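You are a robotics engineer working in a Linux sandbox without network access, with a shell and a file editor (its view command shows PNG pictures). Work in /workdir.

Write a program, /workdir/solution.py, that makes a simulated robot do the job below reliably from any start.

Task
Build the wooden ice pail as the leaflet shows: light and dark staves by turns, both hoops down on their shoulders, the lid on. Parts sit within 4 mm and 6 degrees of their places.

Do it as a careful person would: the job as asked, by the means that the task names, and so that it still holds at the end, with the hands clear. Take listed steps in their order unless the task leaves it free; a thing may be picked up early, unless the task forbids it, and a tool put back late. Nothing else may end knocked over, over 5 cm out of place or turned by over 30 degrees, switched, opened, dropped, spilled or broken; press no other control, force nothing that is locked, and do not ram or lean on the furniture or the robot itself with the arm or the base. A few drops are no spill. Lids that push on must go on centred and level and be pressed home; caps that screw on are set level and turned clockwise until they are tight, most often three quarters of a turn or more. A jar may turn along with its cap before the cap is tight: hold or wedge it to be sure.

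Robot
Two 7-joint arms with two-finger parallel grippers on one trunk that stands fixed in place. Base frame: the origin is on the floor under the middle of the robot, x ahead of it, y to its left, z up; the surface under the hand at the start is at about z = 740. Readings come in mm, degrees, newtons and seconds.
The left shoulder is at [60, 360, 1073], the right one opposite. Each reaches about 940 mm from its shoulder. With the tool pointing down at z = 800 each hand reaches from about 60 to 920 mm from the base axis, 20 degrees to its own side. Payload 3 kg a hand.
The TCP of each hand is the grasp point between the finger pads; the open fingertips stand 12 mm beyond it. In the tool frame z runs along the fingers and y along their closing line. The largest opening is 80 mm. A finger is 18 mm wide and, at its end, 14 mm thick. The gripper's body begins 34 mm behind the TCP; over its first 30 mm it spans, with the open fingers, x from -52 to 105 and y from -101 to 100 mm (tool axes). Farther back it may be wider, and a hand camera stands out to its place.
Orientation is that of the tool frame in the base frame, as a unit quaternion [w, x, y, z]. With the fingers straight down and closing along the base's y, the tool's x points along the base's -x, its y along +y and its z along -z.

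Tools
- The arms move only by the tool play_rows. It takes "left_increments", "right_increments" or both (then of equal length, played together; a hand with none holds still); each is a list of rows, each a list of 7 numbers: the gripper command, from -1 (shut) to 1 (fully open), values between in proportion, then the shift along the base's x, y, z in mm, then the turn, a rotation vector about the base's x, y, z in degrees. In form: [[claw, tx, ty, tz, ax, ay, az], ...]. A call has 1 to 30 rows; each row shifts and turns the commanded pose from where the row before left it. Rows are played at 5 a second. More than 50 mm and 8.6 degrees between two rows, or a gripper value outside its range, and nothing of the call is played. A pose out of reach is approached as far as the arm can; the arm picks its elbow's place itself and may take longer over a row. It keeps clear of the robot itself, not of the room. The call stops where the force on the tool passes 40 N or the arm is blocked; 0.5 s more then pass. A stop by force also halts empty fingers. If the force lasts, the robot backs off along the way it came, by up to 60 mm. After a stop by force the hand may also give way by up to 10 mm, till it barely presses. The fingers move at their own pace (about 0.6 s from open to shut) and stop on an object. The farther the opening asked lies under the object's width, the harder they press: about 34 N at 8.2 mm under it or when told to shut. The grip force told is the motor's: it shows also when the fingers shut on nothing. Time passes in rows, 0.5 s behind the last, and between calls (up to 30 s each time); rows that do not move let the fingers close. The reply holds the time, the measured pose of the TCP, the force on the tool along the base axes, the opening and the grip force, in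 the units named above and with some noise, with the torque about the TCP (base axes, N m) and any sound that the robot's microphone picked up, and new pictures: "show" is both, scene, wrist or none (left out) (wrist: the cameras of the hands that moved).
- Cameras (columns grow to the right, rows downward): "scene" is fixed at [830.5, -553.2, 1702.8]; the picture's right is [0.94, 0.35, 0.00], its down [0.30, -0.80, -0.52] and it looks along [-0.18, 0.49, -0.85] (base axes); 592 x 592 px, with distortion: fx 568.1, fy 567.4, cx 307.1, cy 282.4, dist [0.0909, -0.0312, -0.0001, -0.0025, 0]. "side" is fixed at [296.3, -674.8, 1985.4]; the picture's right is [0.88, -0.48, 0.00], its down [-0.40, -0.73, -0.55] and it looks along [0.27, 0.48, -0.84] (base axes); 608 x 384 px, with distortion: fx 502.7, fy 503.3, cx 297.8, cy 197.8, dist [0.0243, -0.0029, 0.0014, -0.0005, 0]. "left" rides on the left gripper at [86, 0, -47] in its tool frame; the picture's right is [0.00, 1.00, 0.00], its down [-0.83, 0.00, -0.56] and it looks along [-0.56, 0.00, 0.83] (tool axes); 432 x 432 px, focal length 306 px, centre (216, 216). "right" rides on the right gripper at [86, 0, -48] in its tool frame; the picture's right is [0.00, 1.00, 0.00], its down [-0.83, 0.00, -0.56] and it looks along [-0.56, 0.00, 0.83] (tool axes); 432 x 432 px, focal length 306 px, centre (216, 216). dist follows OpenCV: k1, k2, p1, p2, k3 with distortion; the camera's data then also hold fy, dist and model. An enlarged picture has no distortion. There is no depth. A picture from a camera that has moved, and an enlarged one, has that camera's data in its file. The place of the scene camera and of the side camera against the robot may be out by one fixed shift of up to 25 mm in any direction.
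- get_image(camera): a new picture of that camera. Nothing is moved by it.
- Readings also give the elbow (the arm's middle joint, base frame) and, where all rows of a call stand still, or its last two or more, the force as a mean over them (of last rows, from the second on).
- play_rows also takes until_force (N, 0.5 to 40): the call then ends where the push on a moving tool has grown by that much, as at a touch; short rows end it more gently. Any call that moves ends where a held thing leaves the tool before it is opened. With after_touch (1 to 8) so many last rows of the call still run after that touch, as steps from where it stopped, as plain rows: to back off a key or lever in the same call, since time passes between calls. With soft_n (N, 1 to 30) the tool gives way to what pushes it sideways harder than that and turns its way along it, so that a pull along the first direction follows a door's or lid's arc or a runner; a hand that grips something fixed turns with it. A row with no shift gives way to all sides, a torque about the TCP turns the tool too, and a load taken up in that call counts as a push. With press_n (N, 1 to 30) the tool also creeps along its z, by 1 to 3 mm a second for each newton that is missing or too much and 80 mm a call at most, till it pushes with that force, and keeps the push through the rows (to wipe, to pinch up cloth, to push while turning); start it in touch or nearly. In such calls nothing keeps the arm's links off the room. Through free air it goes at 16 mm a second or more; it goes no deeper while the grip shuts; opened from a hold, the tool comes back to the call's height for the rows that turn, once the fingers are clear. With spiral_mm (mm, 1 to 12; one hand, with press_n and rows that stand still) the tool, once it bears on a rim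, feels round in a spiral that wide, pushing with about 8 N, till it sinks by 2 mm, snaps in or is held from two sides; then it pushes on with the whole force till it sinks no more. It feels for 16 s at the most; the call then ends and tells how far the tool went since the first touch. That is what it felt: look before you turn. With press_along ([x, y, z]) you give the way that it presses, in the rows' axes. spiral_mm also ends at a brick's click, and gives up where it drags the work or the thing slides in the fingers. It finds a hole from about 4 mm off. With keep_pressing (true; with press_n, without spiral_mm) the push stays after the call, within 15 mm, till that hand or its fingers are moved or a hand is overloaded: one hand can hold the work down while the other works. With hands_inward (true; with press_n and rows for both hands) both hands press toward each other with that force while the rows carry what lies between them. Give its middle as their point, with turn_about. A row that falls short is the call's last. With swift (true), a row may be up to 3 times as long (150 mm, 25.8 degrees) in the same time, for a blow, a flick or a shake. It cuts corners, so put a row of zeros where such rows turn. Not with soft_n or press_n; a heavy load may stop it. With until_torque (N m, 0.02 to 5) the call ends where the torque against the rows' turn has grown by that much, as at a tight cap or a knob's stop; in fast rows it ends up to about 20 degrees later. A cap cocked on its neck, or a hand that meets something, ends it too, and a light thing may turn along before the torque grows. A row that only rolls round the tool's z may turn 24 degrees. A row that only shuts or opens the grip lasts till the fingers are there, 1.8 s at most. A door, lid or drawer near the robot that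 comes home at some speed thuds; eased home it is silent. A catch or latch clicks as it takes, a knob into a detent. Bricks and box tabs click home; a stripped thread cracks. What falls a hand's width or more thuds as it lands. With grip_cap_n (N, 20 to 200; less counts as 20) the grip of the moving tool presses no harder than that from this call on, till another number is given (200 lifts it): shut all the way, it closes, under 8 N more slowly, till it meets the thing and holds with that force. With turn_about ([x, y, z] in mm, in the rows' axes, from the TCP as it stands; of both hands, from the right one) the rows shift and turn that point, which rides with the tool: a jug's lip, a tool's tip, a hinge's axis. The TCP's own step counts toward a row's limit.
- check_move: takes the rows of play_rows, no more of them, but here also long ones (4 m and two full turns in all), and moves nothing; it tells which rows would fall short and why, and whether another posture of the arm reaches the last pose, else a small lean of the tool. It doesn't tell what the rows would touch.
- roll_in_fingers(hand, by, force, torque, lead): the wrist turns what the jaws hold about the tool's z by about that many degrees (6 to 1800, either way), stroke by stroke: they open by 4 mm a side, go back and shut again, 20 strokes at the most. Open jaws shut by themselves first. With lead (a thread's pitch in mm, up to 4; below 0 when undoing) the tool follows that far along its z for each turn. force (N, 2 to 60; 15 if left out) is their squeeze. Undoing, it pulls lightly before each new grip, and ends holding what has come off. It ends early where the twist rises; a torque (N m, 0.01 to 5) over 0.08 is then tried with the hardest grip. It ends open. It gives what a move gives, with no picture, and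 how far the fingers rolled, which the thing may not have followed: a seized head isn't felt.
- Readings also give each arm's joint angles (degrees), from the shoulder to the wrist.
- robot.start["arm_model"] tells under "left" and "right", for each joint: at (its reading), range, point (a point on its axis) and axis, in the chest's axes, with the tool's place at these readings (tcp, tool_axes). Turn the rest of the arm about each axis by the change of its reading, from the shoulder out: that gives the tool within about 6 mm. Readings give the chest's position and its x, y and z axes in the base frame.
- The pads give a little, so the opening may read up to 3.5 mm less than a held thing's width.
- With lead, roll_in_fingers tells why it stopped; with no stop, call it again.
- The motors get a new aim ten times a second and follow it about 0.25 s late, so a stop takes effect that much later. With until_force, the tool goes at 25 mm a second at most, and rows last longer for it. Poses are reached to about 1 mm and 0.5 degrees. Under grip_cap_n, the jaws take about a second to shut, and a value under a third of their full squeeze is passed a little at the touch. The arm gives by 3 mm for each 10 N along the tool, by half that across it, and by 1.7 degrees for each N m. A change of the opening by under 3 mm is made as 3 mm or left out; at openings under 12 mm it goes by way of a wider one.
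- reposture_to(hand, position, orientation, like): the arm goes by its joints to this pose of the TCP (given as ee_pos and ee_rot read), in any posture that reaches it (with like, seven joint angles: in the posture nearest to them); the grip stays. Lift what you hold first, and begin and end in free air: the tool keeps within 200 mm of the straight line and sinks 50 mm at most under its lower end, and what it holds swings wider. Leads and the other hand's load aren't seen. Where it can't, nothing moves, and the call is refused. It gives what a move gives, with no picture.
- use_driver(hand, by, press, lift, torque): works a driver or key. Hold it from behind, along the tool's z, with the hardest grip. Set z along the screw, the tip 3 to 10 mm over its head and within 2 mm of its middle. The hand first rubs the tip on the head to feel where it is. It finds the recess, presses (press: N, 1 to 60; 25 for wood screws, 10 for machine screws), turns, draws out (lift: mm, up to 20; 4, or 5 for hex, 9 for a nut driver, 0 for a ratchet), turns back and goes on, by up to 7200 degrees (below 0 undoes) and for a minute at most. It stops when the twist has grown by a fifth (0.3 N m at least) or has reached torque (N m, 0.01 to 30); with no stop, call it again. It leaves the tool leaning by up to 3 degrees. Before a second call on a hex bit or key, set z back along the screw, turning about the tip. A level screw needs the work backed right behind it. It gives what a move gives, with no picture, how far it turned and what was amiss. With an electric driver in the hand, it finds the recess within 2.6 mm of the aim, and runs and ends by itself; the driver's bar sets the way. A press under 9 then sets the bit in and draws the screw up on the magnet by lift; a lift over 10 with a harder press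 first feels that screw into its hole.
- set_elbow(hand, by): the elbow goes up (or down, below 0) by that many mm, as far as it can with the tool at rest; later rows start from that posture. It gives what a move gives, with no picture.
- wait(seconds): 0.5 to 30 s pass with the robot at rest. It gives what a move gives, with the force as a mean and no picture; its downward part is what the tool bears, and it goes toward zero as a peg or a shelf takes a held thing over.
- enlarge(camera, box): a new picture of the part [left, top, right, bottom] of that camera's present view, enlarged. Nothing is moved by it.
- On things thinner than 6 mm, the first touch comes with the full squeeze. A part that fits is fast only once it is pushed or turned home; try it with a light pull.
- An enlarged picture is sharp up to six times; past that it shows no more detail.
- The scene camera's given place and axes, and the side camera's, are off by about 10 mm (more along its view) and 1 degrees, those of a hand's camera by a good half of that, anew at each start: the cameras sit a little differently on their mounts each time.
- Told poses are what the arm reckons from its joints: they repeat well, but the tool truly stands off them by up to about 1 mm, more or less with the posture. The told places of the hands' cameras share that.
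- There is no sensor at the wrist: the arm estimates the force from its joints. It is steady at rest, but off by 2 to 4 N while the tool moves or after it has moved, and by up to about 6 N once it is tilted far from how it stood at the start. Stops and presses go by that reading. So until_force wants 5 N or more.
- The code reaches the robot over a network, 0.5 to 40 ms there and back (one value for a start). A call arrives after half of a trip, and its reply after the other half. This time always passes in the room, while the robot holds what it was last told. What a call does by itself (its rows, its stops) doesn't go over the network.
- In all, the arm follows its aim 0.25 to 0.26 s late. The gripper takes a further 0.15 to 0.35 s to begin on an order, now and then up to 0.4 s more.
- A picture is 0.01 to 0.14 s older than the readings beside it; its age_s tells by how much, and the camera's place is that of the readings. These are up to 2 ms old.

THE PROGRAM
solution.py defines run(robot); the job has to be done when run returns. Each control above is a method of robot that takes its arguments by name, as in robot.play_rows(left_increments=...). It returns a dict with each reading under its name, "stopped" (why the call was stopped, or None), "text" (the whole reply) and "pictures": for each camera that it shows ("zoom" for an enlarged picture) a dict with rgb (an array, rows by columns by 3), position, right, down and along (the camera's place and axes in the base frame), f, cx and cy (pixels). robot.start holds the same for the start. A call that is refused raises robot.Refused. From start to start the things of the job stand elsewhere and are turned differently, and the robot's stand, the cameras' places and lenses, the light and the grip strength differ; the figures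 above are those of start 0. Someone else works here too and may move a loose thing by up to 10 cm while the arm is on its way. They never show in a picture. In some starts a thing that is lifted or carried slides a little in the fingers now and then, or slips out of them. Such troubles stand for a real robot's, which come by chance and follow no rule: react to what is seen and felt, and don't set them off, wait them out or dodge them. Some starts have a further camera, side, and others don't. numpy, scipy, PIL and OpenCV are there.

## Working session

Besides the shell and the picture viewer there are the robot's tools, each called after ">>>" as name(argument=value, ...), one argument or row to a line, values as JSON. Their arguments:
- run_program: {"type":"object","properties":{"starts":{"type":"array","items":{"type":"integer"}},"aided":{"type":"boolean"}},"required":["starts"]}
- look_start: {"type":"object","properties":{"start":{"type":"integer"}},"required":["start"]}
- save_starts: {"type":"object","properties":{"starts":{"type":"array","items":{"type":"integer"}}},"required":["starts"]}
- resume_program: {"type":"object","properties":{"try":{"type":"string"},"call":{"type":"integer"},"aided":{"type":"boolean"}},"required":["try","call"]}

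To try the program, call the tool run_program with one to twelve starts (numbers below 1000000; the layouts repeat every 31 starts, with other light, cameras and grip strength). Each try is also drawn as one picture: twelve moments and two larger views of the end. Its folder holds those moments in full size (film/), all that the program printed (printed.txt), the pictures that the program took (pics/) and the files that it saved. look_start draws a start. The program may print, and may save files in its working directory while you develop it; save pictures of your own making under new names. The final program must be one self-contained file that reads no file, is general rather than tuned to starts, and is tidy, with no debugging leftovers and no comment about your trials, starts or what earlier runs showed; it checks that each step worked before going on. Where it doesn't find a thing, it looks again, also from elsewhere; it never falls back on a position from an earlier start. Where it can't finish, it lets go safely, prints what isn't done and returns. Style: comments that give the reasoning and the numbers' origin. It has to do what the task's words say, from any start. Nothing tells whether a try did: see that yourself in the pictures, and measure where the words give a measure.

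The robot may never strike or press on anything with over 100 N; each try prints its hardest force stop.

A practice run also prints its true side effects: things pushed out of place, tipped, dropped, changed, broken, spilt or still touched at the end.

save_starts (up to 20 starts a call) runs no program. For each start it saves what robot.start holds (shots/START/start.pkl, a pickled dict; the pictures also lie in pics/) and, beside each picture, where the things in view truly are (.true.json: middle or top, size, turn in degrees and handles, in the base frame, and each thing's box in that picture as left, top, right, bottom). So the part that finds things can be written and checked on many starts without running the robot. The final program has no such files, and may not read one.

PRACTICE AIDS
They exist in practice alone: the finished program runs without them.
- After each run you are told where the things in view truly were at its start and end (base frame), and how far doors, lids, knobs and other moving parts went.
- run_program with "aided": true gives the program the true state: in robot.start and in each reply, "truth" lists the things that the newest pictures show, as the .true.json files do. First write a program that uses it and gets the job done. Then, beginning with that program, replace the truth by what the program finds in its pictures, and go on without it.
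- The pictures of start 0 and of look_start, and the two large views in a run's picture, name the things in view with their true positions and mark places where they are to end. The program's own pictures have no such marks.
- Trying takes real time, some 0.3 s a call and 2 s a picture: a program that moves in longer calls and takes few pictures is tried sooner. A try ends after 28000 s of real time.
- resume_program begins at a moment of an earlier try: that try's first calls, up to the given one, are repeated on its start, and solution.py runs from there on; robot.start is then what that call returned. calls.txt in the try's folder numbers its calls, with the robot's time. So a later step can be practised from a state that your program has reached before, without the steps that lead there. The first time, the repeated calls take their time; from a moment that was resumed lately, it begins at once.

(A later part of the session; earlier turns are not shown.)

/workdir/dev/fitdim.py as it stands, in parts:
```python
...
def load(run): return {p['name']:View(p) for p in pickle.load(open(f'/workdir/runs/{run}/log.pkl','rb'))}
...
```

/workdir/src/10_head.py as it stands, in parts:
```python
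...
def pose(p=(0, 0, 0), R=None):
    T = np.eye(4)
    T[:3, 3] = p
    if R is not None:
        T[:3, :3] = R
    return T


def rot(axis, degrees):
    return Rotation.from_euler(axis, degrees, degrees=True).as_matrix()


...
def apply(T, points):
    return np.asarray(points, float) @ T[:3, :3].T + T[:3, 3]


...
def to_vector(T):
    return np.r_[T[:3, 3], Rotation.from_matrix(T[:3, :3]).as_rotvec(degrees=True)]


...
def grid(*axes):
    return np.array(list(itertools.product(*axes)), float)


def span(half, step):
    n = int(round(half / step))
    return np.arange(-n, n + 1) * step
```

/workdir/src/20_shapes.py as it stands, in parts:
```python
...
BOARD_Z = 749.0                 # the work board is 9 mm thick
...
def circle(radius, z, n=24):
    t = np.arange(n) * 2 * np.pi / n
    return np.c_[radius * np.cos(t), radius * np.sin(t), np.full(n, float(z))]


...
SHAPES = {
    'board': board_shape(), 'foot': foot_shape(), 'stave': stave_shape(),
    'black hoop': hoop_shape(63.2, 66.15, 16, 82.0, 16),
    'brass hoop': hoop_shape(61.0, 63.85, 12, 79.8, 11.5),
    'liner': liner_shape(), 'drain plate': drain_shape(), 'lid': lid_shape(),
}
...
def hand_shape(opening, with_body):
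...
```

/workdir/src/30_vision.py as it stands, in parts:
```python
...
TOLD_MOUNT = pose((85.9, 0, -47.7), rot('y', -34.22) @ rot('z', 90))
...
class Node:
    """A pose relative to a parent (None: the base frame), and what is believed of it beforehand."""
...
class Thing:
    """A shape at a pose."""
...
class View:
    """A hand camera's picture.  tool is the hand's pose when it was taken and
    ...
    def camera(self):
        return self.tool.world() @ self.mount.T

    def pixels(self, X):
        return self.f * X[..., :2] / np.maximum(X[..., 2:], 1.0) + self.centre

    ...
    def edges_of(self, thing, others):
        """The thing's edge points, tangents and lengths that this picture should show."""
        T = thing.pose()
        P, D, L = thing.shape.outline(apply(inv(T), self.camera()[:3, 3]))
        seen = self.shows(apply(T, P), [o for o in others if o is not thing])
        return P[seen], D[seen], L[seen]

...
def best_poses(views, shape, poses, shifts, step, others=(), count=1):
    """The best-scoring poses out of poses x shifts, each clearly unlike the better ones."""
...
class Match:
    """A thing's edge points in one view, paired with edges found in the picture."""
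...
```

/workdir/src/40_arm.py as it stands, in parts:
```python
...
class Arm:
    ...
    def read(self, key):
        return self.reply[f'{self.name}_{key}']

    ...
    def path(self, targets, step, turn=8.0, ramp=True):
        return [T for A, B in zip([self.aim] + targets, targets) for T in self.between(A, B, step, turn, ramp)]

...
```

```bash
cd /workdir; cat dev/ex3.py; cat mont.py show.py lay.py; python lay.py | head -50; cat runs/007_start11/printed.txt | tail -30; ls runs/007_start11 runs/007_start11/pics
```

```text
import pickle
class Rec:
    def __init__(s,r): s.r=r; s.start=r.start; s.Refused=r.Refused; s.log=[]
    def __getattr__(s,n):
        f=getattr(s.r,n)
        def g(**k):
            o=f(**k)
            if n in('get_image','enlarge'): s.log.append((k,list(o['pictures'].values())[0]))
            return o
        return g
def run(robot):
    truth={t['name']:t for t in robot.start['truth']} if isinstance(robot.start['truth'],list) else None
    if truth is None: print(type(robot.start['truth']), str(robot.start['truth'])[:300]); return
    r=Rec(robot); F=np.array(truth['pail foot']['centre'])+[0,0,15]
    arms=[Arm(r,'left'),Arm(r,'right')]
    for a in arms:
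        a.move(pose((560,-230*a.side,1080),tool_axes(0))); a.settle(); a.picture()
        a.move(pose((724,-250*a.side,1056),tool_axes(0,-20))); a.settle(); a.picture()
        a.move(pose((520,-300*a.side,1060),tool_axes(0)))
    for a in arms:
        ahead=heading(F-a.shoulder)
        for d,yaw,tilt in((270,-60,10),(330,0,0),(290,0,22),(270,60,10)):
            T=a.camera_pose(F,d,ahead+yaw,tilt)
            while a.stretch(T)>700: T[:3,3]-=5*direction(ahead)
            a.move(T); a.settle(); a.picture(F+octagon(70,0),25)
        a.move(pose((520,-300*a.side,1060),tool_axes(0)))
    pickle.dump((r.log,robot.start['truth']),open('log.pkl','wb'))
import sys,pickle,numpy as np,cv2
from PIL import Image
def mont(ims,cols,out,size=None,labels=None):
    if size: ims=[cv2.resize(i,size,interpolation=cv2.INTER_AREA if size[0]<i.shape[1] else cv2.INTER_CUBIC) for i in ims]
    h=max(i.shape[0] for i in ims);w=max(i.shape[1] for i in ims)
    rows=(len(ims)+cols-1)//cols
    M=np.zeros((rows*h,cols*w,3),np.uint8)
    for k,i in enumerate(ims):
        i=np.ascontiguousarray(i[...,:3]).copy()
        if labels: cv2.putText(i,str(labels[k]),(4,18),0,0.6,(255,0,0),2)
        M[k//cols*h:k//cols*h+i.shape[0],k%cols*w:k%cols*w+i.shape[1]]=i
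    Image.fromarray(M).save(out)
if __name__=='__main__':
    cam=sys.argv[1]; ss=[int(a) for a in sys.argv[3:]]
    mont([pickle.load(open(f'shots/{s}/start.pkl','rb'))['pictures'][cam]['rgb'] for s in ss],3,sys.argv[2],labels=ss)
import sys,glob
from mont import *
run=sys.argv[1]; out=sys.argv[2]; cols=int(sys.argv[3]); sz=int(sys.argv[4]); rot=int(sys.argv[5])
ims=[np.array(Image.open(f'{run}/{n}.png').convert('RGB')) for n in sys.argv[6:]]
if rot: ims=[i[::-1,::-1] for i in ims]
mont(ims,cols,out,size=(sz,sz),labels=sys.argv[6:])
import json,glob,pickle
for s in range(31):
    th={}
    for f in glob.glob(f'shots/{s}/pics/*.true.json'):
        for t in json.load(open(f))['things']:
            th[(t['name'],tuple(t['centre']))]=t
    d=pickle.load(open(f'shots/{s}/start.pkl','rb'))
    print('---',s,list(d['pictures']),d['left_ee_pos'],d['right_ee_pos'],d['chest position'], d['pictures']['scene']['position'])
    out=[]
    for k,t in sorted(th.items()):
        if 'size' in t: out.append(f"{t['name']} {[int(c) for c in t['centre']]} y{t['yaw']:.0f}"+(f" {[int(c) for c in t['size']]}" if s<4 else ''))
    print('; '.join(out))
--- 0 ['scene', 'right', 'left', 'side'] [487.4, 241.3, 1033.4] [556.0, -231.6, 1035.5] [-0.1, 0.1, 1073.0] [ 830.5 -553.2 1702.8]
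black hoop [794, 369, 757] y37 [165, 132, 16]; brass hoop [754, -393, 755] y165 [160, 127, 12]; dark stave [624, -382, 804] y-90 [53, 13, 110]; dark stave [624, -299, 804] y-90 [53, 13, 110]; dark stave [624, -216, 804] y-90 [53, 13, 110]; dark stave [624, -133, 804] y-90 [53, 13, 110]; drain plate [718, -193, 793] y-90 [91, 91, 88]; grey work board [740, -28, 750] y-90 [800, 320, 21]; light stave [625, 77, 804] y-90 [53, 13, 110]; light stave [625, 160, 804] y-90 [53, 13, 110]; light stave [625, 243, 804] y-90 [53, 13, 110]; light stave [625, 326, 804] y-90 [53, 13, 110]; pail foot [770, -28, 764] y-90 [138, 138, 30]; pail lid [836, -210, 770] y-177 [108, 108, 43]; steel liner [779, 141, 801] y82 [101, 101, 104]
--- 1 ['scene', 'right', 'left', 'side'] [554.0, 298.4, 1017.3] [578.2, -103.4, 1028.1] [0.1, 0.0, 1072.8] [ 383.7 -665.4 1405.9]
black hoop [796, 465, 757] y-99 [165, 132, 16]; brass hoop [760, -290, 755] y-175 [160, 127, 12]; dark stave [624, -282, 804] y-90 [53, 13, 110]; dark stave [624, -199, 804] y-90 [53, 13, 110]; dark stave [624, -116, 804] y-90 [53, 13, 110]; dark stave [624, -33, 804] y-90 [53, 13, 110]; drain plate [718, -93, 793] y-90 [91, 91, 88]; grey work board [740, 72, 750] y-90 [800, 320, 21]; light stave [625, 177, 804] y-90 [53, 13, 110]; light stave [625, 260, 804] y-90 [53, 13, 110]; light stave [625, 343, 804] y-90 [53, 13, 110]; light stave [625, 426, 804] y-90 [53, 13, 110]; pail foot [770, 72, 764] y-90 [138, 138, 30]; pail lid [842, -86, 770] y-90 [108, 108, 43]; steel liner [820, 232, 801] y-90 [101, 101, 104]
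--- 2 ['scene', 'right', 'left', 'side'] [538.6, 265.8, 1086.6] [570.9, -285.3, 1005.7] [0.0, 0.0, 1073.0] [1148.7 -619.  1506.3]
black hoop [781, 334, 757] y-64 [165, 132, 16]; brass hoop [767, -401, 755] y116 [160, 127, 12]; dark stave [608, -370, 804] y-91 [53, 13, 110]; dark stave [610, -287, 804] y-91 [53, 13, 110]; dark stave [612, -204, 804] y-91 [53, 13, 110]; dark stave [613, -121, 804] y-91 [53, 13, 110]; drain plate [705, -183, 793] y-91 [91, 91, 88]; grey work board [731, -18, 750] y-91 [800, 320, 21]; light stave [618, 89, 804] y-91 [53, 13, 110]; light stave [619, 172, 804] y-91 [53, 13, 110]; light stave [621, 255, 804] y-91 [53, 13, 110]; light stave [623, 338, 804] y-91 [53, 13, 110]; pail foot [761, -19, 764] y-91 [138, 138, 30]; pail lid [830, -178, 770] y-91 [108, 108, 43]; steel liner [860, 143, 801] y-98 [101, 101, 104]
--- 3 ['scene', 'right', 'left', 'side'] [514.8, 238.2, 1053.1] [569.0, -183.7, 1008.7] [-0.0, -0.1, 1073.1] [ 934.8 -666.4 1454.8]
black hoop [766, 353, 757] y-44 [165, 132, 16]; brass hoop [759, -310, 755] y-16 [160, 127, 12]; dark stave [606, -347, 804] y-92 [53, 13, 110]; dark stave [609, -264, 804] y-92 [53, 13, 110]; dark stave [612, -181, 804] y-92 [53, 13, 110]; dark stave [616, -98, 804] y-92 [53, 13, 110]; drain plate [707, -162, 793] y-92 [91, 91, 88]; grey work board [735, 2, 750] y-92 [800, 320, 21]; light stave [623, 112, 804] y-92 [53, 13, 110]; light stave [626, 194, 804] y-92 [53, 13, 110]; light stave [629, 277, 804] y-92 [53, 13, 110]; light stave [632, 360, 804] y-92 [53, 13, 110]; pail foot [765, 1, 764] y-92 [138, 138, 30]; pail lid [831, -159, 770] y-92 [108, 108, 43]; steel liner [821, 159, 801] y-92 [101, 101, 104]
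--- 4 ['scene', 'right', 'left', 'side'] [485.2, 200.1, 1028.6] [591.4, -351.1, 1040.5] [-0.1, -0.0, 1073.0] [ 874.4 -644.1 1637.3]
black hoop [774, 280, 757] y-111; brass hoop [791, -426, 755] y-103; dark stave [603, -433, 804] y-93; dark stave [607, -350, 804] y-93; dark stave [611, -267, 804] y-93; dark stave [615, -184, 804] y-93; drain plate [705, -249, 793] y-93; grey work board [735, -85, 750] y-93; light stave [624, 25, 804] y-93; light stave [628, 108, 804] y-93; light stave [632, 191, 804] y-93; light stave [636, 274, 804] y-93; pail foot [765, -86, 764] y-93; pail lid [829, -248, 770] y-93; steel liner [776, 91, 801] y178
--- 5 ['scene', 'right', 'left', 'side'] [519.5, 134.8, 1030.7] [505.7, -249.8, 1065.7] [0.1, -0.2, 1073.0] [ 464.7 -860.9 1401.6]
black hoop [811, 268, 757] y90; brass hoop [789, -424, 755] y-148; dark stave [619, -424, 804] y-91; dark stave [619, -341, 804] y-91; dark stave [620, -258, 804] y-91; dark stave [621, -175, 804] y-91; drain plate [714, -236, 793] y-91; grey work board [737, -71, 750] y-91; light stave [623, 35, 804] y-91; light stave [623, 118, 804] y-91; light stave [624, 201, 804] y-91; light stave [625, 284, 804] y-91; pail foot [767, -71, 764] y-91; pail lid [838, -230, 770] y-91; steel liner [826, 103, 801] y17
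--- 6 ['scene', 'right', 'left', 'side'] [487.7, 163.5, 999.1] [617.0, -267.1, 1022.8] [0.0, -0.1, 1072.8] [ 899.6 -839.6 1434.8]
black hoop [842, 318, 757] y-141; brass hoop [818, -412, 755] y137; dark stave [662, -431, 804] y-90; dark stave [662, -348, 804] y-90; dark stave [662, -265, 804] y-90; dark stave [662, -182, 804] y-90; drain plate [756, -242, 793] y-90; grey work board [778, -78, 750] y-90; light stave [663, 28, 804] y-90; light stave [663, 111, 804] y-90; light stave [663, 194, 804] y-90; light stave [663, 277, 804] y-90; pail foot [808, -78, 764] y-90; pail lid [880, -236, 770] y-90; steel liner [858, 82, 801] y-90
--- 7 ['scene', 'right', 'left', 'side'] [596.6, 232.3, 1041.3] [510.3, -227.7, 1089.8] [-0.0, -0.0, 1072.9] [ 133.3 -988.  1628.3]
black hoop [755, 300, 757] y-114; brass hoop [756, -449, 755] y11; dark stave [619, -182, 804] y-89; dark stave [621, -265, 804] y-89; dark stave [622, -348, 804] y-89; dark stave [624, -431, 804] y-89; drain plate [714, -240, 793] y-89; grey work board [732, -74, 750] y-89; light stave [609, 277, 804] y-89; light stave [611, 194, 804] y-89; light stave [612, 111, 804] y-89; light stave [614, 28, 804] y-89; pail foot [762, -74, 764] y-89; pail lid [837, -230, 770] y-89; steel liner [790, 103, 801] y-98
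--- 8 ['scene', 'right', 'left', 'side'] [612.0, 259.1, 1050.9] [541.1, -230.2, 1069.8] [-0.0, -0.0, 1073.1] [ 606.8 -799.2 1424. ]
black hoop [756, 322, 757] y-130; brass hoop [811, -395, 755] y-6; dark stave [624, -382, 804] y-90; dark stave [624, -299, 804] y-90; dark stave [624, -216, 804] y-90; dark stave [624, -133, 804] y-90; drain plate [718, -193, 793] y-90; grey work board [740, -28, 750] y-90; light stave [625, 77, 804] y-90; light stave [625, 160, 804] y-90; light stave [625, 243, 804] y-90; light stave [625, 326, 804] y-90; pail foot [770, -28, 764] y-90; pail lid [842, -186, 770] y-90; steel liner [857, 136, 801] y-2
--- 9 ['scene', 'right', 'left', 'side'] [492.1, 293.6, 1065.4] [656.8, -204.5, 1003.6] [-0.0, 0.2, 1072.8] [  29.9 -885.9 1528.5]
black hoop [816, 356, 757] y165; brass hoop [752, -302, 755] y-102; dark stave [613, -332, 804] y-91; dark stave [615, -249, 804] y-91; dark stave [617, -166, 804] y-91; dark stave [619, -83, 804] y-91; drain plate [711, -145, 793] y-91; grey work board [737, 19, 750] y-91; light stave [624, 127, 804] y-91; light stave [626, 210, 804] y-91; light stave [628, 293, 804] y-91; light stave [630, 376, 804] y-91; pail foot [767, 19, 764] y-91; pail lid [835, -141, 770] y-91; steel liner [821, 177, 801] y-91
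--- 10 ['scene', 'right', 'left', 'side'] [638.8, 228.1, 1083.8] [475.0, -220.8, 1016.7] [-0.0, 0.0, 1072.8] [ 759.2 -686.7 1604.7]
black hoop [773, 357, 757] y-107; brass hoop [754, -400, 755] y-56; dark stave [625, -382, 804] y-90; dark stave [625, -299, 804] y-90; dark stave [625, -216, 804] y-90; dark stave [625, -133, 804] y-90; drain plate [715, -209, 793] y-98; grey work board [740, -28, 750] y-90; light stave [625, 77, 804] y-90; light stave [625, 160, 804] y-90; light stave [625, 243, 804] y-90; light stave [625, 326, 804] y-90; pail foot [778, -8, 764] y-40; pail lid [842, -186, 770] y-90; steel liner [749, 174, 801] y33
--- 11 ['scene', 'right', 'left', 'side'] [664.0, 212.4, 1079.4] [564.6, -244.7, 1066.1] [0.3, 0.1, 1073.0] [1163.4 -697.3 1474.4]
black hoop [796, 298, 757] y-175; brass hoop [793, -459, 755] y-108; dark stave [624, -432, 804] y-90; dark stave [624, -349, 804] y-90; dark stave [624, -266, 804] y-90; dark stave [624, -183, 804] y-90; drain plate [581, -69, 793] y-81; grey work board [740, -78, 750] y-90; light stave [625, 27, 804] y-90; light stave [625, 110, 804] y-90; light stave [625, 193, 804] y-90; light stave [625, 276, 804] y-90; pail foot [770, -78, 764] y-90; pail lid [842, -236, 770] y-90; steel liner [734, 133, 801] y130
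--- 12 ['scene', 'right', 'left', 'side'] [510.2, 233.0, 1082.9] [536.5, -262.3, 1001.7] [-0.1, -0.1, 1073.2] [1230.8 -511.4 1502. ]
black hoop [791, 363, 757] y47; brass hoop [766, -383, 755] y-6; dark stave [615, -299, 804] y-90; dark stave [615, -216, 804] y-90; dark stave [615, -133, 804] y-90; dark stave [616, -382, 804] y-90; drain plate [708, -193, 793] y-90; grey work board [730, -28, 750] y-90; light stave [613, 243, 804] y-90; light stave [613, 326, 804] y-90; light stave [614, 77, 804] y-90; light stave [614, 160, 804] y-90; pail foot [799, -21, 764] y175; pail lid [832, -205, 770] y-169; steel liner [795, 161, 801] y156
--- 13 ['scene', 'right', 'left', 'side'] [608.3, 316.3, 998.5] [580.5, -257.2, 1085.5] [-0.2, 0.2, 1072.9] [ 811.6 -669.5 1603.1]
black hoop [807, 353, 757] y-29; brass hoop [758, -382, 755] y-85; dark stave [621, -219, 804] y-90; dark stave [621, -136, 804] y-90; dark stave [622, -302, 804] y-90; dark stave [623, -385, 804] y-90; drain plate [715, -195, 793] y-90; grey work board [735, -30, 750] y-90; light stave [617, 240, 804] y-90; light stave [617, 323, 804] y-90; light stave [618, 157, 804] y-90; light stave [619, 74, 804] y-90; pail foot [765, -30, 764] y-90; pail lid [839, -187, 770] y-90; steel liner [716, 165, 801] y28
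--- 14 ['scene', 'right', 'left', 'side'] [257.5, 597.1, 1095.4] [661.4, -160.7, 1061.3] [-0.0, 0.1, 1073.1] [  58.3 -911.6 1697.8]
black hoop [836, 429, 757] y163; brass hoop [812, -294, 755] y-93; dark stave [656, -270, 804] y-93; dark stave [660, -187, 804] y-93; dark stave [664, -104, 804] y-93; dark stave [668, -21, 804] y-93; drain plate [758, -86, 793] y-93; light stave [678, 189, 804] y-93; light stave [682, 272, 804] y-93; light stave [686, 354, 804] y-93; light stave [690, 437, 804] y-93; pail foot [818, 77, 764] y-93; pail lid [882, -84, 770] y-93; steel liner [826, 263, 801] y-151
--- 15 ['scene', 'right', 'left', 'side'] [511.7, 181.8, 1009.5] [472.1, -235.4, 1052.2] [-0.1, 0.0, 1072.9] [ 804.8 -629.8 1687.4]
black hoop [813, 298, 757] y27; brass hoop [771, -413, 755] y-126; dark stave [627, -433, 804] y-91; dark stave [629, -350, 804] y-91; dark stave [630, -267, 804] y-91; dark stave [632, -184, 804] y-91; drain plate [597, -80, 793] y154; grey work board [749, -81, 750] y-91; light stave [635, 26, 804] y-91; light stave [636, 109, 804] y-91; light stave [638, 192, 804] y-91; light stave [639, 275, 804] y-91; pail foot [779, -81, 764] y-91; pail lid [848, -240, 770] y-91; steel liner [759, 92, 801] y6
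--- 16 ['scene', 'right', 'left', 'side'] [596.4, 301.3, 1046.8] [507.0, -178.3, 1038.6] [0.0, -0.1, 1073.0] [ 656.3 -789.  1476.8]
black hoop [786, 343, 757] y136; brass hoop [817, -390, 755] y25; dark stave [640, -134, 804] y-89; dark stave [642, -217, 804] y-89; dark stave [644, -300, 804] y-89; dark stave [646, -383, 804] y-89; drain plate [735, -192, 793] y-89; grey work board [753, -26, 750] y-89; light stave [628, 325, 804] y-89; light stave [630, 242, 804] y-89; light stave [632, 159, 804] y-89; light stave [634, 76, 804] y-89; pail foot [783, -25, 764] y-89; pail lid [859, -182, 770] y-89; steel liner [753, 153, 801] y33
--- 17 ['scene', 'right', 'left', 'side'] [556.4, 162.7, 1002.3] [341.4, -671.5, 997.8] [0.1, -0.1, 1073.0] [ 335.1 -743.  1700. ]
black hoop [805, 276, 757] y-20; brass hoop [787, -399, 755] y-1; dark stave [621, -433, 804] y-91; dark stave [622, -350, 804] y-91; dark stave [624, -267, 804] y-91; dark stave [625, -184, 804] y-91; drain plate [717, -245, 793] y-91; grey work board [742, -80, 750] y-91; light stave [628, 26, 804] y-91; light stave [629, 109, 804] y-91; light stave [630, 192, 804] y-91; light stave [631, 275, 804] y-91; pail foot [772, -81, 764] y-91; pail lid [842, -240, 770] y-91; steel liner [824, 79, 801] y-91
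--- 18 ['scene', 'right', 'left', 'side'] [598.3, 277.5, 1036.8] [617.3, -253.6, 1096.3] [-0.1, -0.0, 1073.1] [ 394.7 -712.6 1411.8]
black hoop [793, 310, 757] y54; brass hoop [790, -346, 755] y0; dark stave [624, -382, 804] y-90; dark stave [624, -299, 804] y-90; dark stave [624, -216, 804] y-90; dark stave [624, -133, 804] y-90; drain plate [718, -193, 793] y-90; grey work board [740, -28, 750] y-90; light stave [625, 77, 804] y-90; light stave [625, 160, 804] y-90; light stave [625, 243, 804] y-90; light stave [625, 326, 804] y-90; pail foot [770, -28, 764] y-90; pail lid [842, -186, 770] y-90; steel liner [820, 132, 801] y-90
--- 19 ['scene', 'right', 'left', 'side'] [583.4, 259.3, 1055.2] [484.1, -239.4, 1037.0] [-0.0, 0.1, 1073.1] [ 563.6 -562.9 1647.4]
black hoop [763, 282, 757] y-178; brass hoop [763, -378, 755] y-171; dark stave [604, -397, 804] y-92; dark stave [606, -314, 804] y-92; dark stave [609, -231, 804] y-92; dark stave [611, -148, 804] y-92; drain plate [694, -220, 793] y-57; grey work board [730, -47, 750] y-92; light stave [617, 62, 804] y-92; light stave [620, 145, 804] y-92; light stave [622, 227, 804] y-92; light stave [625, 310, 804] y-92; pail foot [760, -48, 764] y-92; pail lid [827, -208, 770] y-92; steel liner [746, 137, 801] y172
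--- 20 ['scene', 'right', 'left', 'side'] [471.4, 230.0, 1037.2] [568.1, -279.0, 1068.4] [0.0, -0.2, 1073.1] [  -23.  -1334.9  1773.6]
black hoop [763, 364, 757] y-31; brass hoop [789, -400, 755] y109; dark stave [612, -384, 804] y-91; dark stave [613, -301, 804] y-91; dark stave [614, -218, 804] y-91; dark stave [615, -135, 804] y-91; drain plate [708, -196, 793] y-91; grey work board [732, -31, 750] y-91; light stave [618, 75, 804] y-91; light stave [619, 158, 804] y-91; light stave [620, 241, 804] y-91; light stave [621, 324, 804] y-91; pail foot [797, -4, 764] y69; pail lid [857, -198, 770] y84; steel liner [743, 169, 801] y-138
--- 21 ['scene', 'right', 'left', 'side'] [512.8, 196.2, 1042.9] [539.7, -234.0, 1064.7] [0.2, -0.1, 1072.9] [ 707.5 -882.4 1856.1]
black hoop [791, 339, 757] y-149; brass hoop [754, -325, 755] y131; dark stave [614, -98, 804] y-89; dark stave [616, -181, 804] y-89; dark stave [618, -264, 804] y-89; dark stave [620, -347, 804] y-89; drain plate [709, -156, 793] y-89; grey work board [727, 10, 750] y-89; light stave [603, 361, 804] y-89; light stave [605, 278, 804] y-89; light stave [607, 195, 804] y-89; light stave [609, 112, 804] y-89; pail foot [757, 10, 764] y-89; pail lid [833, -146, 770] y-89; steel liner [803, 172, 801] y-89
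--- 22 ['scene', 'right', 'left', 'side'] [564.3, 189.5, 1096.0] [566.1, -191.7, 1047.0] [-0.0, -0.1, 1073.0] [ -14.4 -793.3 1565.8]
black hoop [762, 340, 757] y-22; brass hoop [762, -331, 755] y-170; dark stave [613, -131, 804] y-89; dark stave [614, -214, 804] y-89; dark stave [616, -297, 804] y-89; dark stave [617, -379, 804] y-89; drain plate [707, -189, 793] y-89; grey work board [727, -24, 750] y-89; light stave [605, 328, 804] y-89; light stave [606, 245, 804] y-89; light stave [608, 162, 804] y-89; light stave [609, 79, 804] y-89; pail foot [820, -21, 764] y76; pail lid [831, -180, 770] y-89; steel liner [804, 138, 801] y-89
--- 23 ['scene', 'right', 'left', 'side'] [570.5, 240.7, 1046.5] [597.5, -260.8, 1090.7] [0.0, 0.0, 1073.1] [1210.   246.6 1671.9]
black hoop [803, 410, 757] y62; brass hoop [787, -294, 755] y0; dark stave [621, -329, 804] y-90; dark stave [622, -246, 804] y-90; dark stave [622, -163, 804] y-90; dark stave [623, -80, 804] y-90; drain plate [716, -140, 793] y-90; grey work board [739, 25, 750] y-90; light stave [624, 130, 804] y-90; light stave [624, 213, 804] y-90; light stave [624, 296, 804] y-90; light stave [625, 379, 804] y-90; pail foot [769, 25, 764] y-90; pail lid [840, -134, 770] y-90; steel liner [863, 193, 801] y87
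--- 24 ['scene', 'right', 'left', 'side'] [482.3, 294.0, 995.6] [504.8, -134.5, 1065.1] [-0.0, -0.1, 1072.9] [ 543.6 -968.3 1646.7]
black hoop [789, 372, 757] y132; brass hoop [807, -293, 755] y3; dark stave [631, -89, 804] y-87; dark stave [635, -172, 804] y-87; dark stave [640, -255, 804] y-87; dark stave [644, -338, 804] y-87; drain plate [727, -144, 793] y-87; grey work board [740, 22, 750] y-87; light stave [606, 369, 804] y-87; light stave [610, 286, 804] y-87; light stave [615, 203, 804] y-87; light stave [619, 120, 804] y-87; pail foot [770, 23, 764] y-87; pail lid [851, -130, 770] y-87; steel liner [811, 186, 801] y-87
runs/007_start11:
calls.txt
film
film.png
log.pkl
pics
printed.txt
solution.py

runs/007_start11/pics:
000_left.json
000_left.png
000_right.json
000_right.png
000_scene.json
000_scene.png
000_side.json
000_side.png
003_left.json
003_left.png
007_left.json
007_left.png
011_right.json
011_right.png
015_right.json
015_right.png
020_zoom.json
020_zoom.png
023_zoom.json
023_zoom.png
027_zoom.json
027_zoom.png
031_zoom.json
031_zoom.png
036_zoom.json
036_zoom.png
039_zoom.json
039_zoom.png
043_zoom.json
043_zoom.png
046_zoom.json
046_zoom.png
```

View /workdir/start0/pics/000_scene.png

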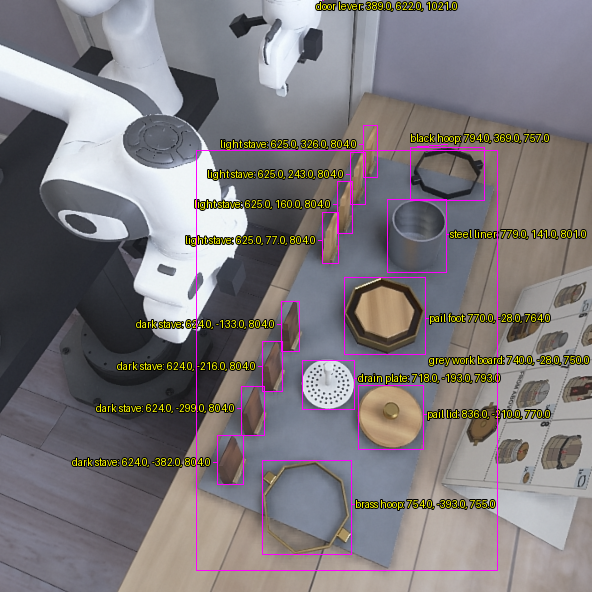

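```bash
cd /workdir; python show.py runs/007_start11/pics v/a.png 4 300 0 003_left 007_left 011_right 015_right 020_zoom 023_zoom 027_zoom 031_zoom 036_zoom 039_zoom 043_zoom 046_zoom; python -c "
import pickle
l,t=pickle.load(open('runs/007_start11/log.pkl','rb'))
for x in t: print(x)
for k,p in l: print(k,{a:b for a,b in p.items() if a!='rgb'})
" | cut -c1-330 | head -32
```

```text
{'name': 'pail foot', 'centre': [770.0, -78.0, 764.0], 'size': [138.0, 138.0, 30.0], 'yaw': -90.0, 'tilt': 0, 'foot_top_z': [749.0, 779.0]}
{'name': 'light stave', 'centre': [625.0, 27.0, 804.0], 'size': [53.0, 13.0, 110.0], 'yaw': -90.0, 'tilt': 0, 'foot_top_z': [749.0, 859.0]}
{'name': 'dark stave', 'centre': [624.0, -183.0, 804.0], 'size': [53.0, 13.0, 110.0], 'yaw': -90.0, 'tilt': 0, 'foot_top_z': [749.0, 859.0]}
{'name': 'light stave', 'centre': [625.0, 110.0, 804.0], 'size': [53.0, 13.0, 110.0], 'yaw': -90.0, 'tilt': 0, 'foot_top_z': [749.0, 859.0]}
{'name': 'dark stave', 'centre': [624.0, -266.0, 804.0], 'size': [53.0, 13.0, 110.0], 'yaw': -90.0, 'tilt': 0, 'foot_top_z': [749.0, 859.0]}
{'name': 'light stave', 'centre': [625.0, 193.0, 804.0], 'size': [53.0, 13.0, 110.0], 'yaw': -90.0, 'tilt': 0, 'foot_top_z': [749.0, 859.0]}
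{'name': 'dark stave', 'centre': [624.0, -349.0, 804.0], 'size': [53.0, 13.0, 110.0], 'yaw': -90.0, 'tilt': 0, 'foot_top_z': [749.0, 859.0]}
{'name': 'light stave', 'centre': [625.0, 276.0, 804.0], 'size': [53.0, 13.0, 110.0], 'yaw': -90.0, 'tilt': 0, 'foot_top_z': [749.0, 859.0]}
{'name': 'dark stave', 'centre': [624.0, -432.0, 804.0], 'size': [53.0, 13.0, 110.0], 'yaw': -90.0, 'tilt': 0, 'foot_top_z': [749.0, 859.0]}
{'name': 'black hoop', 'centre': [796.0, 298.0, 757.0], 'size': [165.0, 132.0, 16.0], 'yaw': -175.0, 'tilt': 0, 'foot_top_z': [749.0, 765.0]}
{'name': 'brass hoop', 'centre': [793.0, -459.0, 755.0], 'size': [160.0, 127.0, 12.0], 'yaw': -108.0, 'tilt': 0, 'foot_top_z': [749.0, 761.0]}
{'name': 'steel liner', 'centre': [734.0, 133.0, 801.0], 'size': [101.0, 101.0, 104.0], 'yaw': 130.0, 'tilt': 0, 'foot_top_z': [749.0, 853.0]}
{'name': 'drain plate', 'centre': [581.0, -69.0, 793.0], 'size': [91.0, 91.0, 88.0], 'yaw': -81.0, 'tilt': 0, 'foot_top_z': [749.0, 837.0]}
{'name': 'pail lid', 'centre': [842.0, -236.0, 770.0], 'size': [108.0, 108.0, 43.0], 'yaw': -90.0, 'tilt': 0, 'foot_top_z': [749.0, 792.0]}
{'name': 'grey work board', 'centre': [740.0, -78.0, 750.0], 'size': [800.0, 320.0, 21.0], 'yaw': -90.0, 'tilt': 0, 'foot_top_z': [740.0, 761.0]}
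{'camera': 'left'} {'position': array([ 474.8,  231.2, 1128.3]), 'right': array([0.0039, 1.    , 0.002 ]), 'down': array([ 0.8288, -0.0043,  0.5595]), 'along': array([ 5.595e-01, -6.000e-04, -8.288e-01]), 'f': 305.8, 'cx': 216.0, 'cy': 216.0, 'age_s': 0.042}
{'camera': 'left'} {'position': array([ 659.2,  249.7, 1129.8]), 'right': array([-3.3e-03,  1.0e+00, -3.0e-04]), 'down': array([0.9681, 0.0033, 0.2507]), 'along': array([ 2.507e-01,  5.000e-04, -9.681e-01]), 'f': 305.8, 'cx': 216.0, 'cy': 216.0, 'age_s': 0.024}
{'camera': 'right'} {'position': array([ 473.7, -229.2, 1128. ]), 'right': array([2.4e-03, 1.0e+00, 4.0e-04]), 'down': array([ 0.8276, -0.0022,  0.5614]), 'along': array([ 0.5614, -0.001 , -0.8276]), 'f': 305.8, 'cx': 216.0, 'cy': 216.0, 'age_s': 0.029}
{'camera': 'right'} {'position': array([ 659.7, -250. , 1130.1]), 'right': array([-1.0e-04,  1.0e+00,  1.5e-03]), 'down': array([ 9.688e-01, -3.000e-04,  2.478e-01]), 'along': array([ 0.2478,  0.0015, -0.9688]), 'f': 305.8, 'cx': 216.0, 'cy': 216.0, 'age_s': 0.034}
{'camera': 'left', 'box': [100, 83, 332, 315]} {'position': array([774.1, 109.7, 973.9]), 'right': array([ 0.9997, -0.0246, -0.0017]), 'down': array([-0.0166, -0.7194,  0.6944]), 'along': array([-0.0183, -0.6942, -0.7196]), 'f': 569.5, 'cx': 216.0, 'cy': 247.7, 'age_s': 0.022}
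{'camera': 'left', 'box': [125, 112, 310, 297]} {'position': array([ 612.7,   20.6, 1050.6]), 'right': array([ 5.279e-01,  8.493e-01, -8.000e-04]), 'down': array([ 0.7001, -0.4347,  0.5665]), 'along': array([ 0.4808, -0.2997, -0.8241]), 'f': 714.2, 'cx': 212.5, 'cy': 242.9, 'age_s': 0.037}
{'camera': 'left', 'box': [112, 94, 325, 307]} {'position': array([565. ,  47.9, 941.2]), 'right': array([0.5274, 0.8496, 0.0022]), 'down': array([ 0.4749, -0.2969,  0.8284]), 'along': array([ 0.7045, -0.4358, -0.5601]), 'f': 620.3, 'cx': 210.9, 'cy': 247.4, 'age_s': 0.053}
{'camera': 'left', 'box': [99, 84, 326, 311]} {'position': array([ 603.5, -166.2,  971.7]), 'right': array([-4.732e-01,  8.810e-01, -3.000e-04]), 'down': array([0.6298, 0.3384, 0.6992]), 'along': array([ 0.6162,  0.3307, -0.7148]), 'f': 582.1, 'cx': 222.7, 'cy': 251.2, 'age_s': 0.044}
{'camera': 'right', 'box': [102, 84, 333, 315]} {'position': array([622. ,  39. , 972.4]), 'right': array([ 0.618 ,  0.7861, -0.0048]), 'down': array([ 0.5671, -0.4415,  0.6953]), 'along': array([ 0.5444, -0.4324, -0.7187]), 'f': 572.0, 'cx': 213.2, 'cy': 246.9, 'age_s': 0.047}
{'camera': 'right', 'box': [121, 110, 307, 296]} {'position': array([ 597.8, -146.1, 1052.2]), 'right': array([-0.3663,  0.9305,  0.0067]), 'down': array([0.7696, 0.2988, 0.5643]), 'along': array([ 0.5231,  0.2118, -0.8256]), 'f': 710.4, 'cx': 220.6, 'cy': 246.2, 'age_s': 0.029}
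{'camera': 'right', 'box': [111, 93, 323, 305]} {'position': array([ 546.2, -167. ,  940.5]), 'right': array([-0.3712,  0.9285, -0.0038]), 'down': array([0.5178, 0.2103, 0.8292]), 'along': array([ 0.7708,  0.3059, -0.5588]), 'f': 623.2, 'cx': 214.0, 'cy': 250.6, 'age_s': 0.044}
{'camera': 'right', 'box': [99, 84, 328, 313]} {'position': array([ 741.7, -264.4,  972.4]), 'right': array([-0.9889,  0.1488,  0.0017]), 'down': array([0.1074, 0.7059, 0.7001]), 'along': array([ 0.1029,  0.6925, -0.714 ]), 'f': 577.0, 'cx': 220.7, 'cy': 249.0, 'age_s': 0.049}
```

View /workdir/v/a.png

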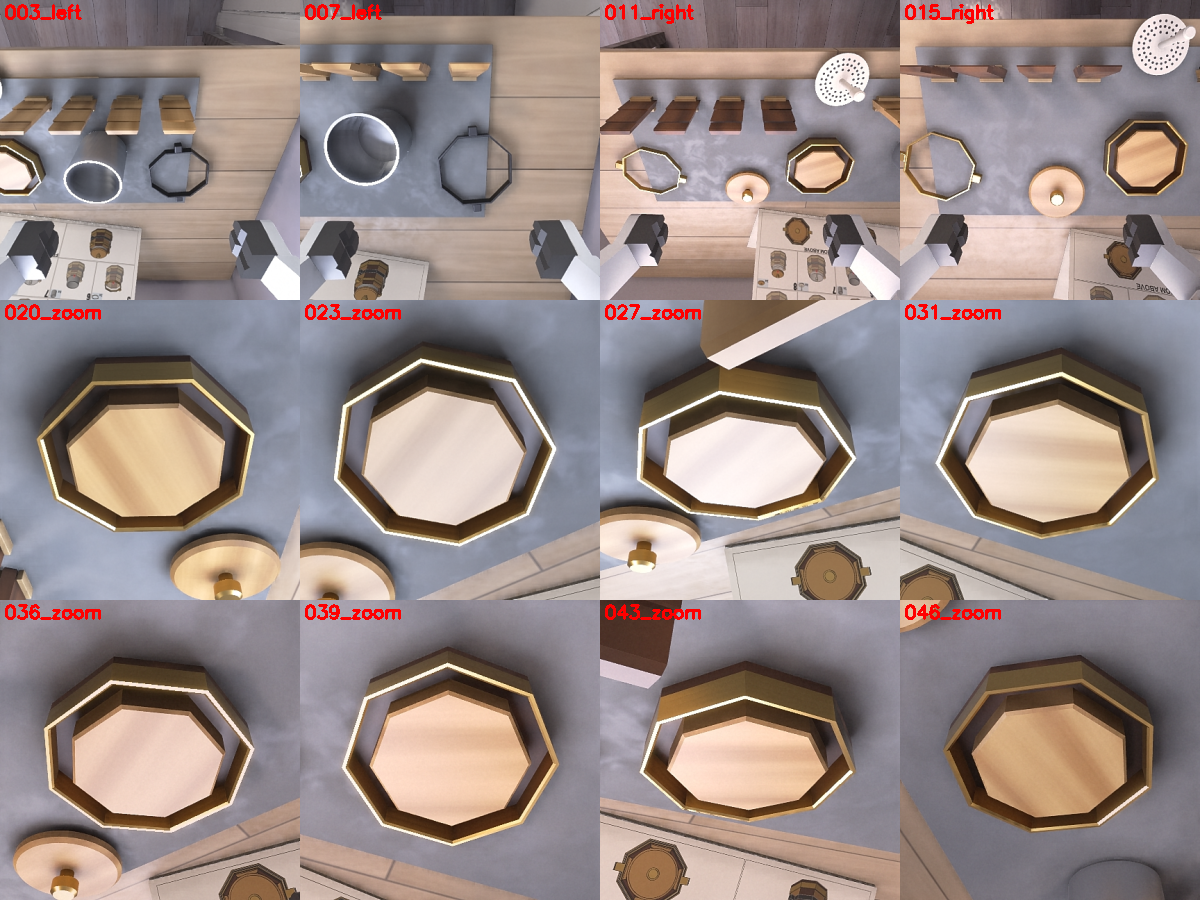

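```bash
cd /workdir; cat > dev/lib.py <<'EOF'
import glob,pickle,time,sys,os
sys.path.insert(0,'/workdir')
exec(compile(''.join(open(f).read() for f in sorted(glob.glob('/workdir/src/[0-9]*.py'))),'src','exec'))
from mont import mont
np.set_printoptions(precision=2,suppress=True,linewidth=150)
def overlay(view,things,others=(),k=2,matches=None):
    im=cv2.resize(view.rgb,None,fx=k,fy=k,interpolation=cv2.INTER_CUBIC)
    for t in things:
        e=view.edges_of(t,others)
        if len(e[0])<3: continue
        m=Match(view,t,e,2,1)
        u=view.pixels(apply(inv(view.camera())@t.pose(),e[0]))
        for p,h in zip(u,m.hits):
            cv2.circle(im,tuple(int(round(v*16)) for v in (p+0.5)*k-0.5),16,(0,255,0) if h else (255,0,0),-1,cv2.LINE_AA,4)
    return im
EOF
cat > dev/t1.py <<'EOF'
from lib import *
log,truth=pickle.load(open('/workdir/runs/007_start11/log.pkl','rb'))
mounts={n:Node(TOLD_MOUNT,(7,7,7,.7,.7,.7)) for n in('left','right')}
V=[View(p,mounts[k['camera']]) for k,p in log]
for v in V: v.hands=[Thing('f',hand_shape(80,False),v.tool)]
t=time.time()
shifts=grid(np.arange(560,960,8),np.arange(-300,300,8),[0])
poses=[pose((0,0,BOARD_Z),rot('z',a)) for a in np.arange(0,45,7.5)]
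# poses must be near the view for outline -> test
for vs in (V[:2],V[2:4],V[:4]):
    P=[pose((760,0,BOARD_Z),rot('z',a)) for a in np.arange(0,45,7.5)]
    S=grid(span(200,8),span(250,8),[0])
    r=best_poses(vs,SHAPES['foot'],P,S,8,count=3)
    print([(round(s,2),to_vector(T).round(0)) for s,T in r],time.time()-t)
EOF
cd dev; python t1.py
```

```text
[(np.float64(0.26), array([760.,  88., 749.,   0.,   0.,   0.])), (np.float64(0.26), array([760., 104., 749.,   0.,   0.,  30.])), (np.float64(0.25), array([768., -72., 749.,   0.,   0.,   0.]))] 0.5450067520141602
[(np.float64(0.79), array([768., -80., 749.,   0.,   0.,   0.])), (np.float64(0.64), array([768., -80., 749.,   0.,   0.,  38.])), (np.float64(0.55), array([752., -80., 749.,   0.,   0.,   7.]))] 1.0487096309661865
[(np.float64(0.52), array([768., -80., 749.,   0.,   0.,   0.])), (np.float64(0.4), array([768., -80., 749.,   0.,   0.,  38.])), (np.float64(0.35), array([752., -80., 749.,   0.,   0.,   7.]))] 1.4720447063446045
```

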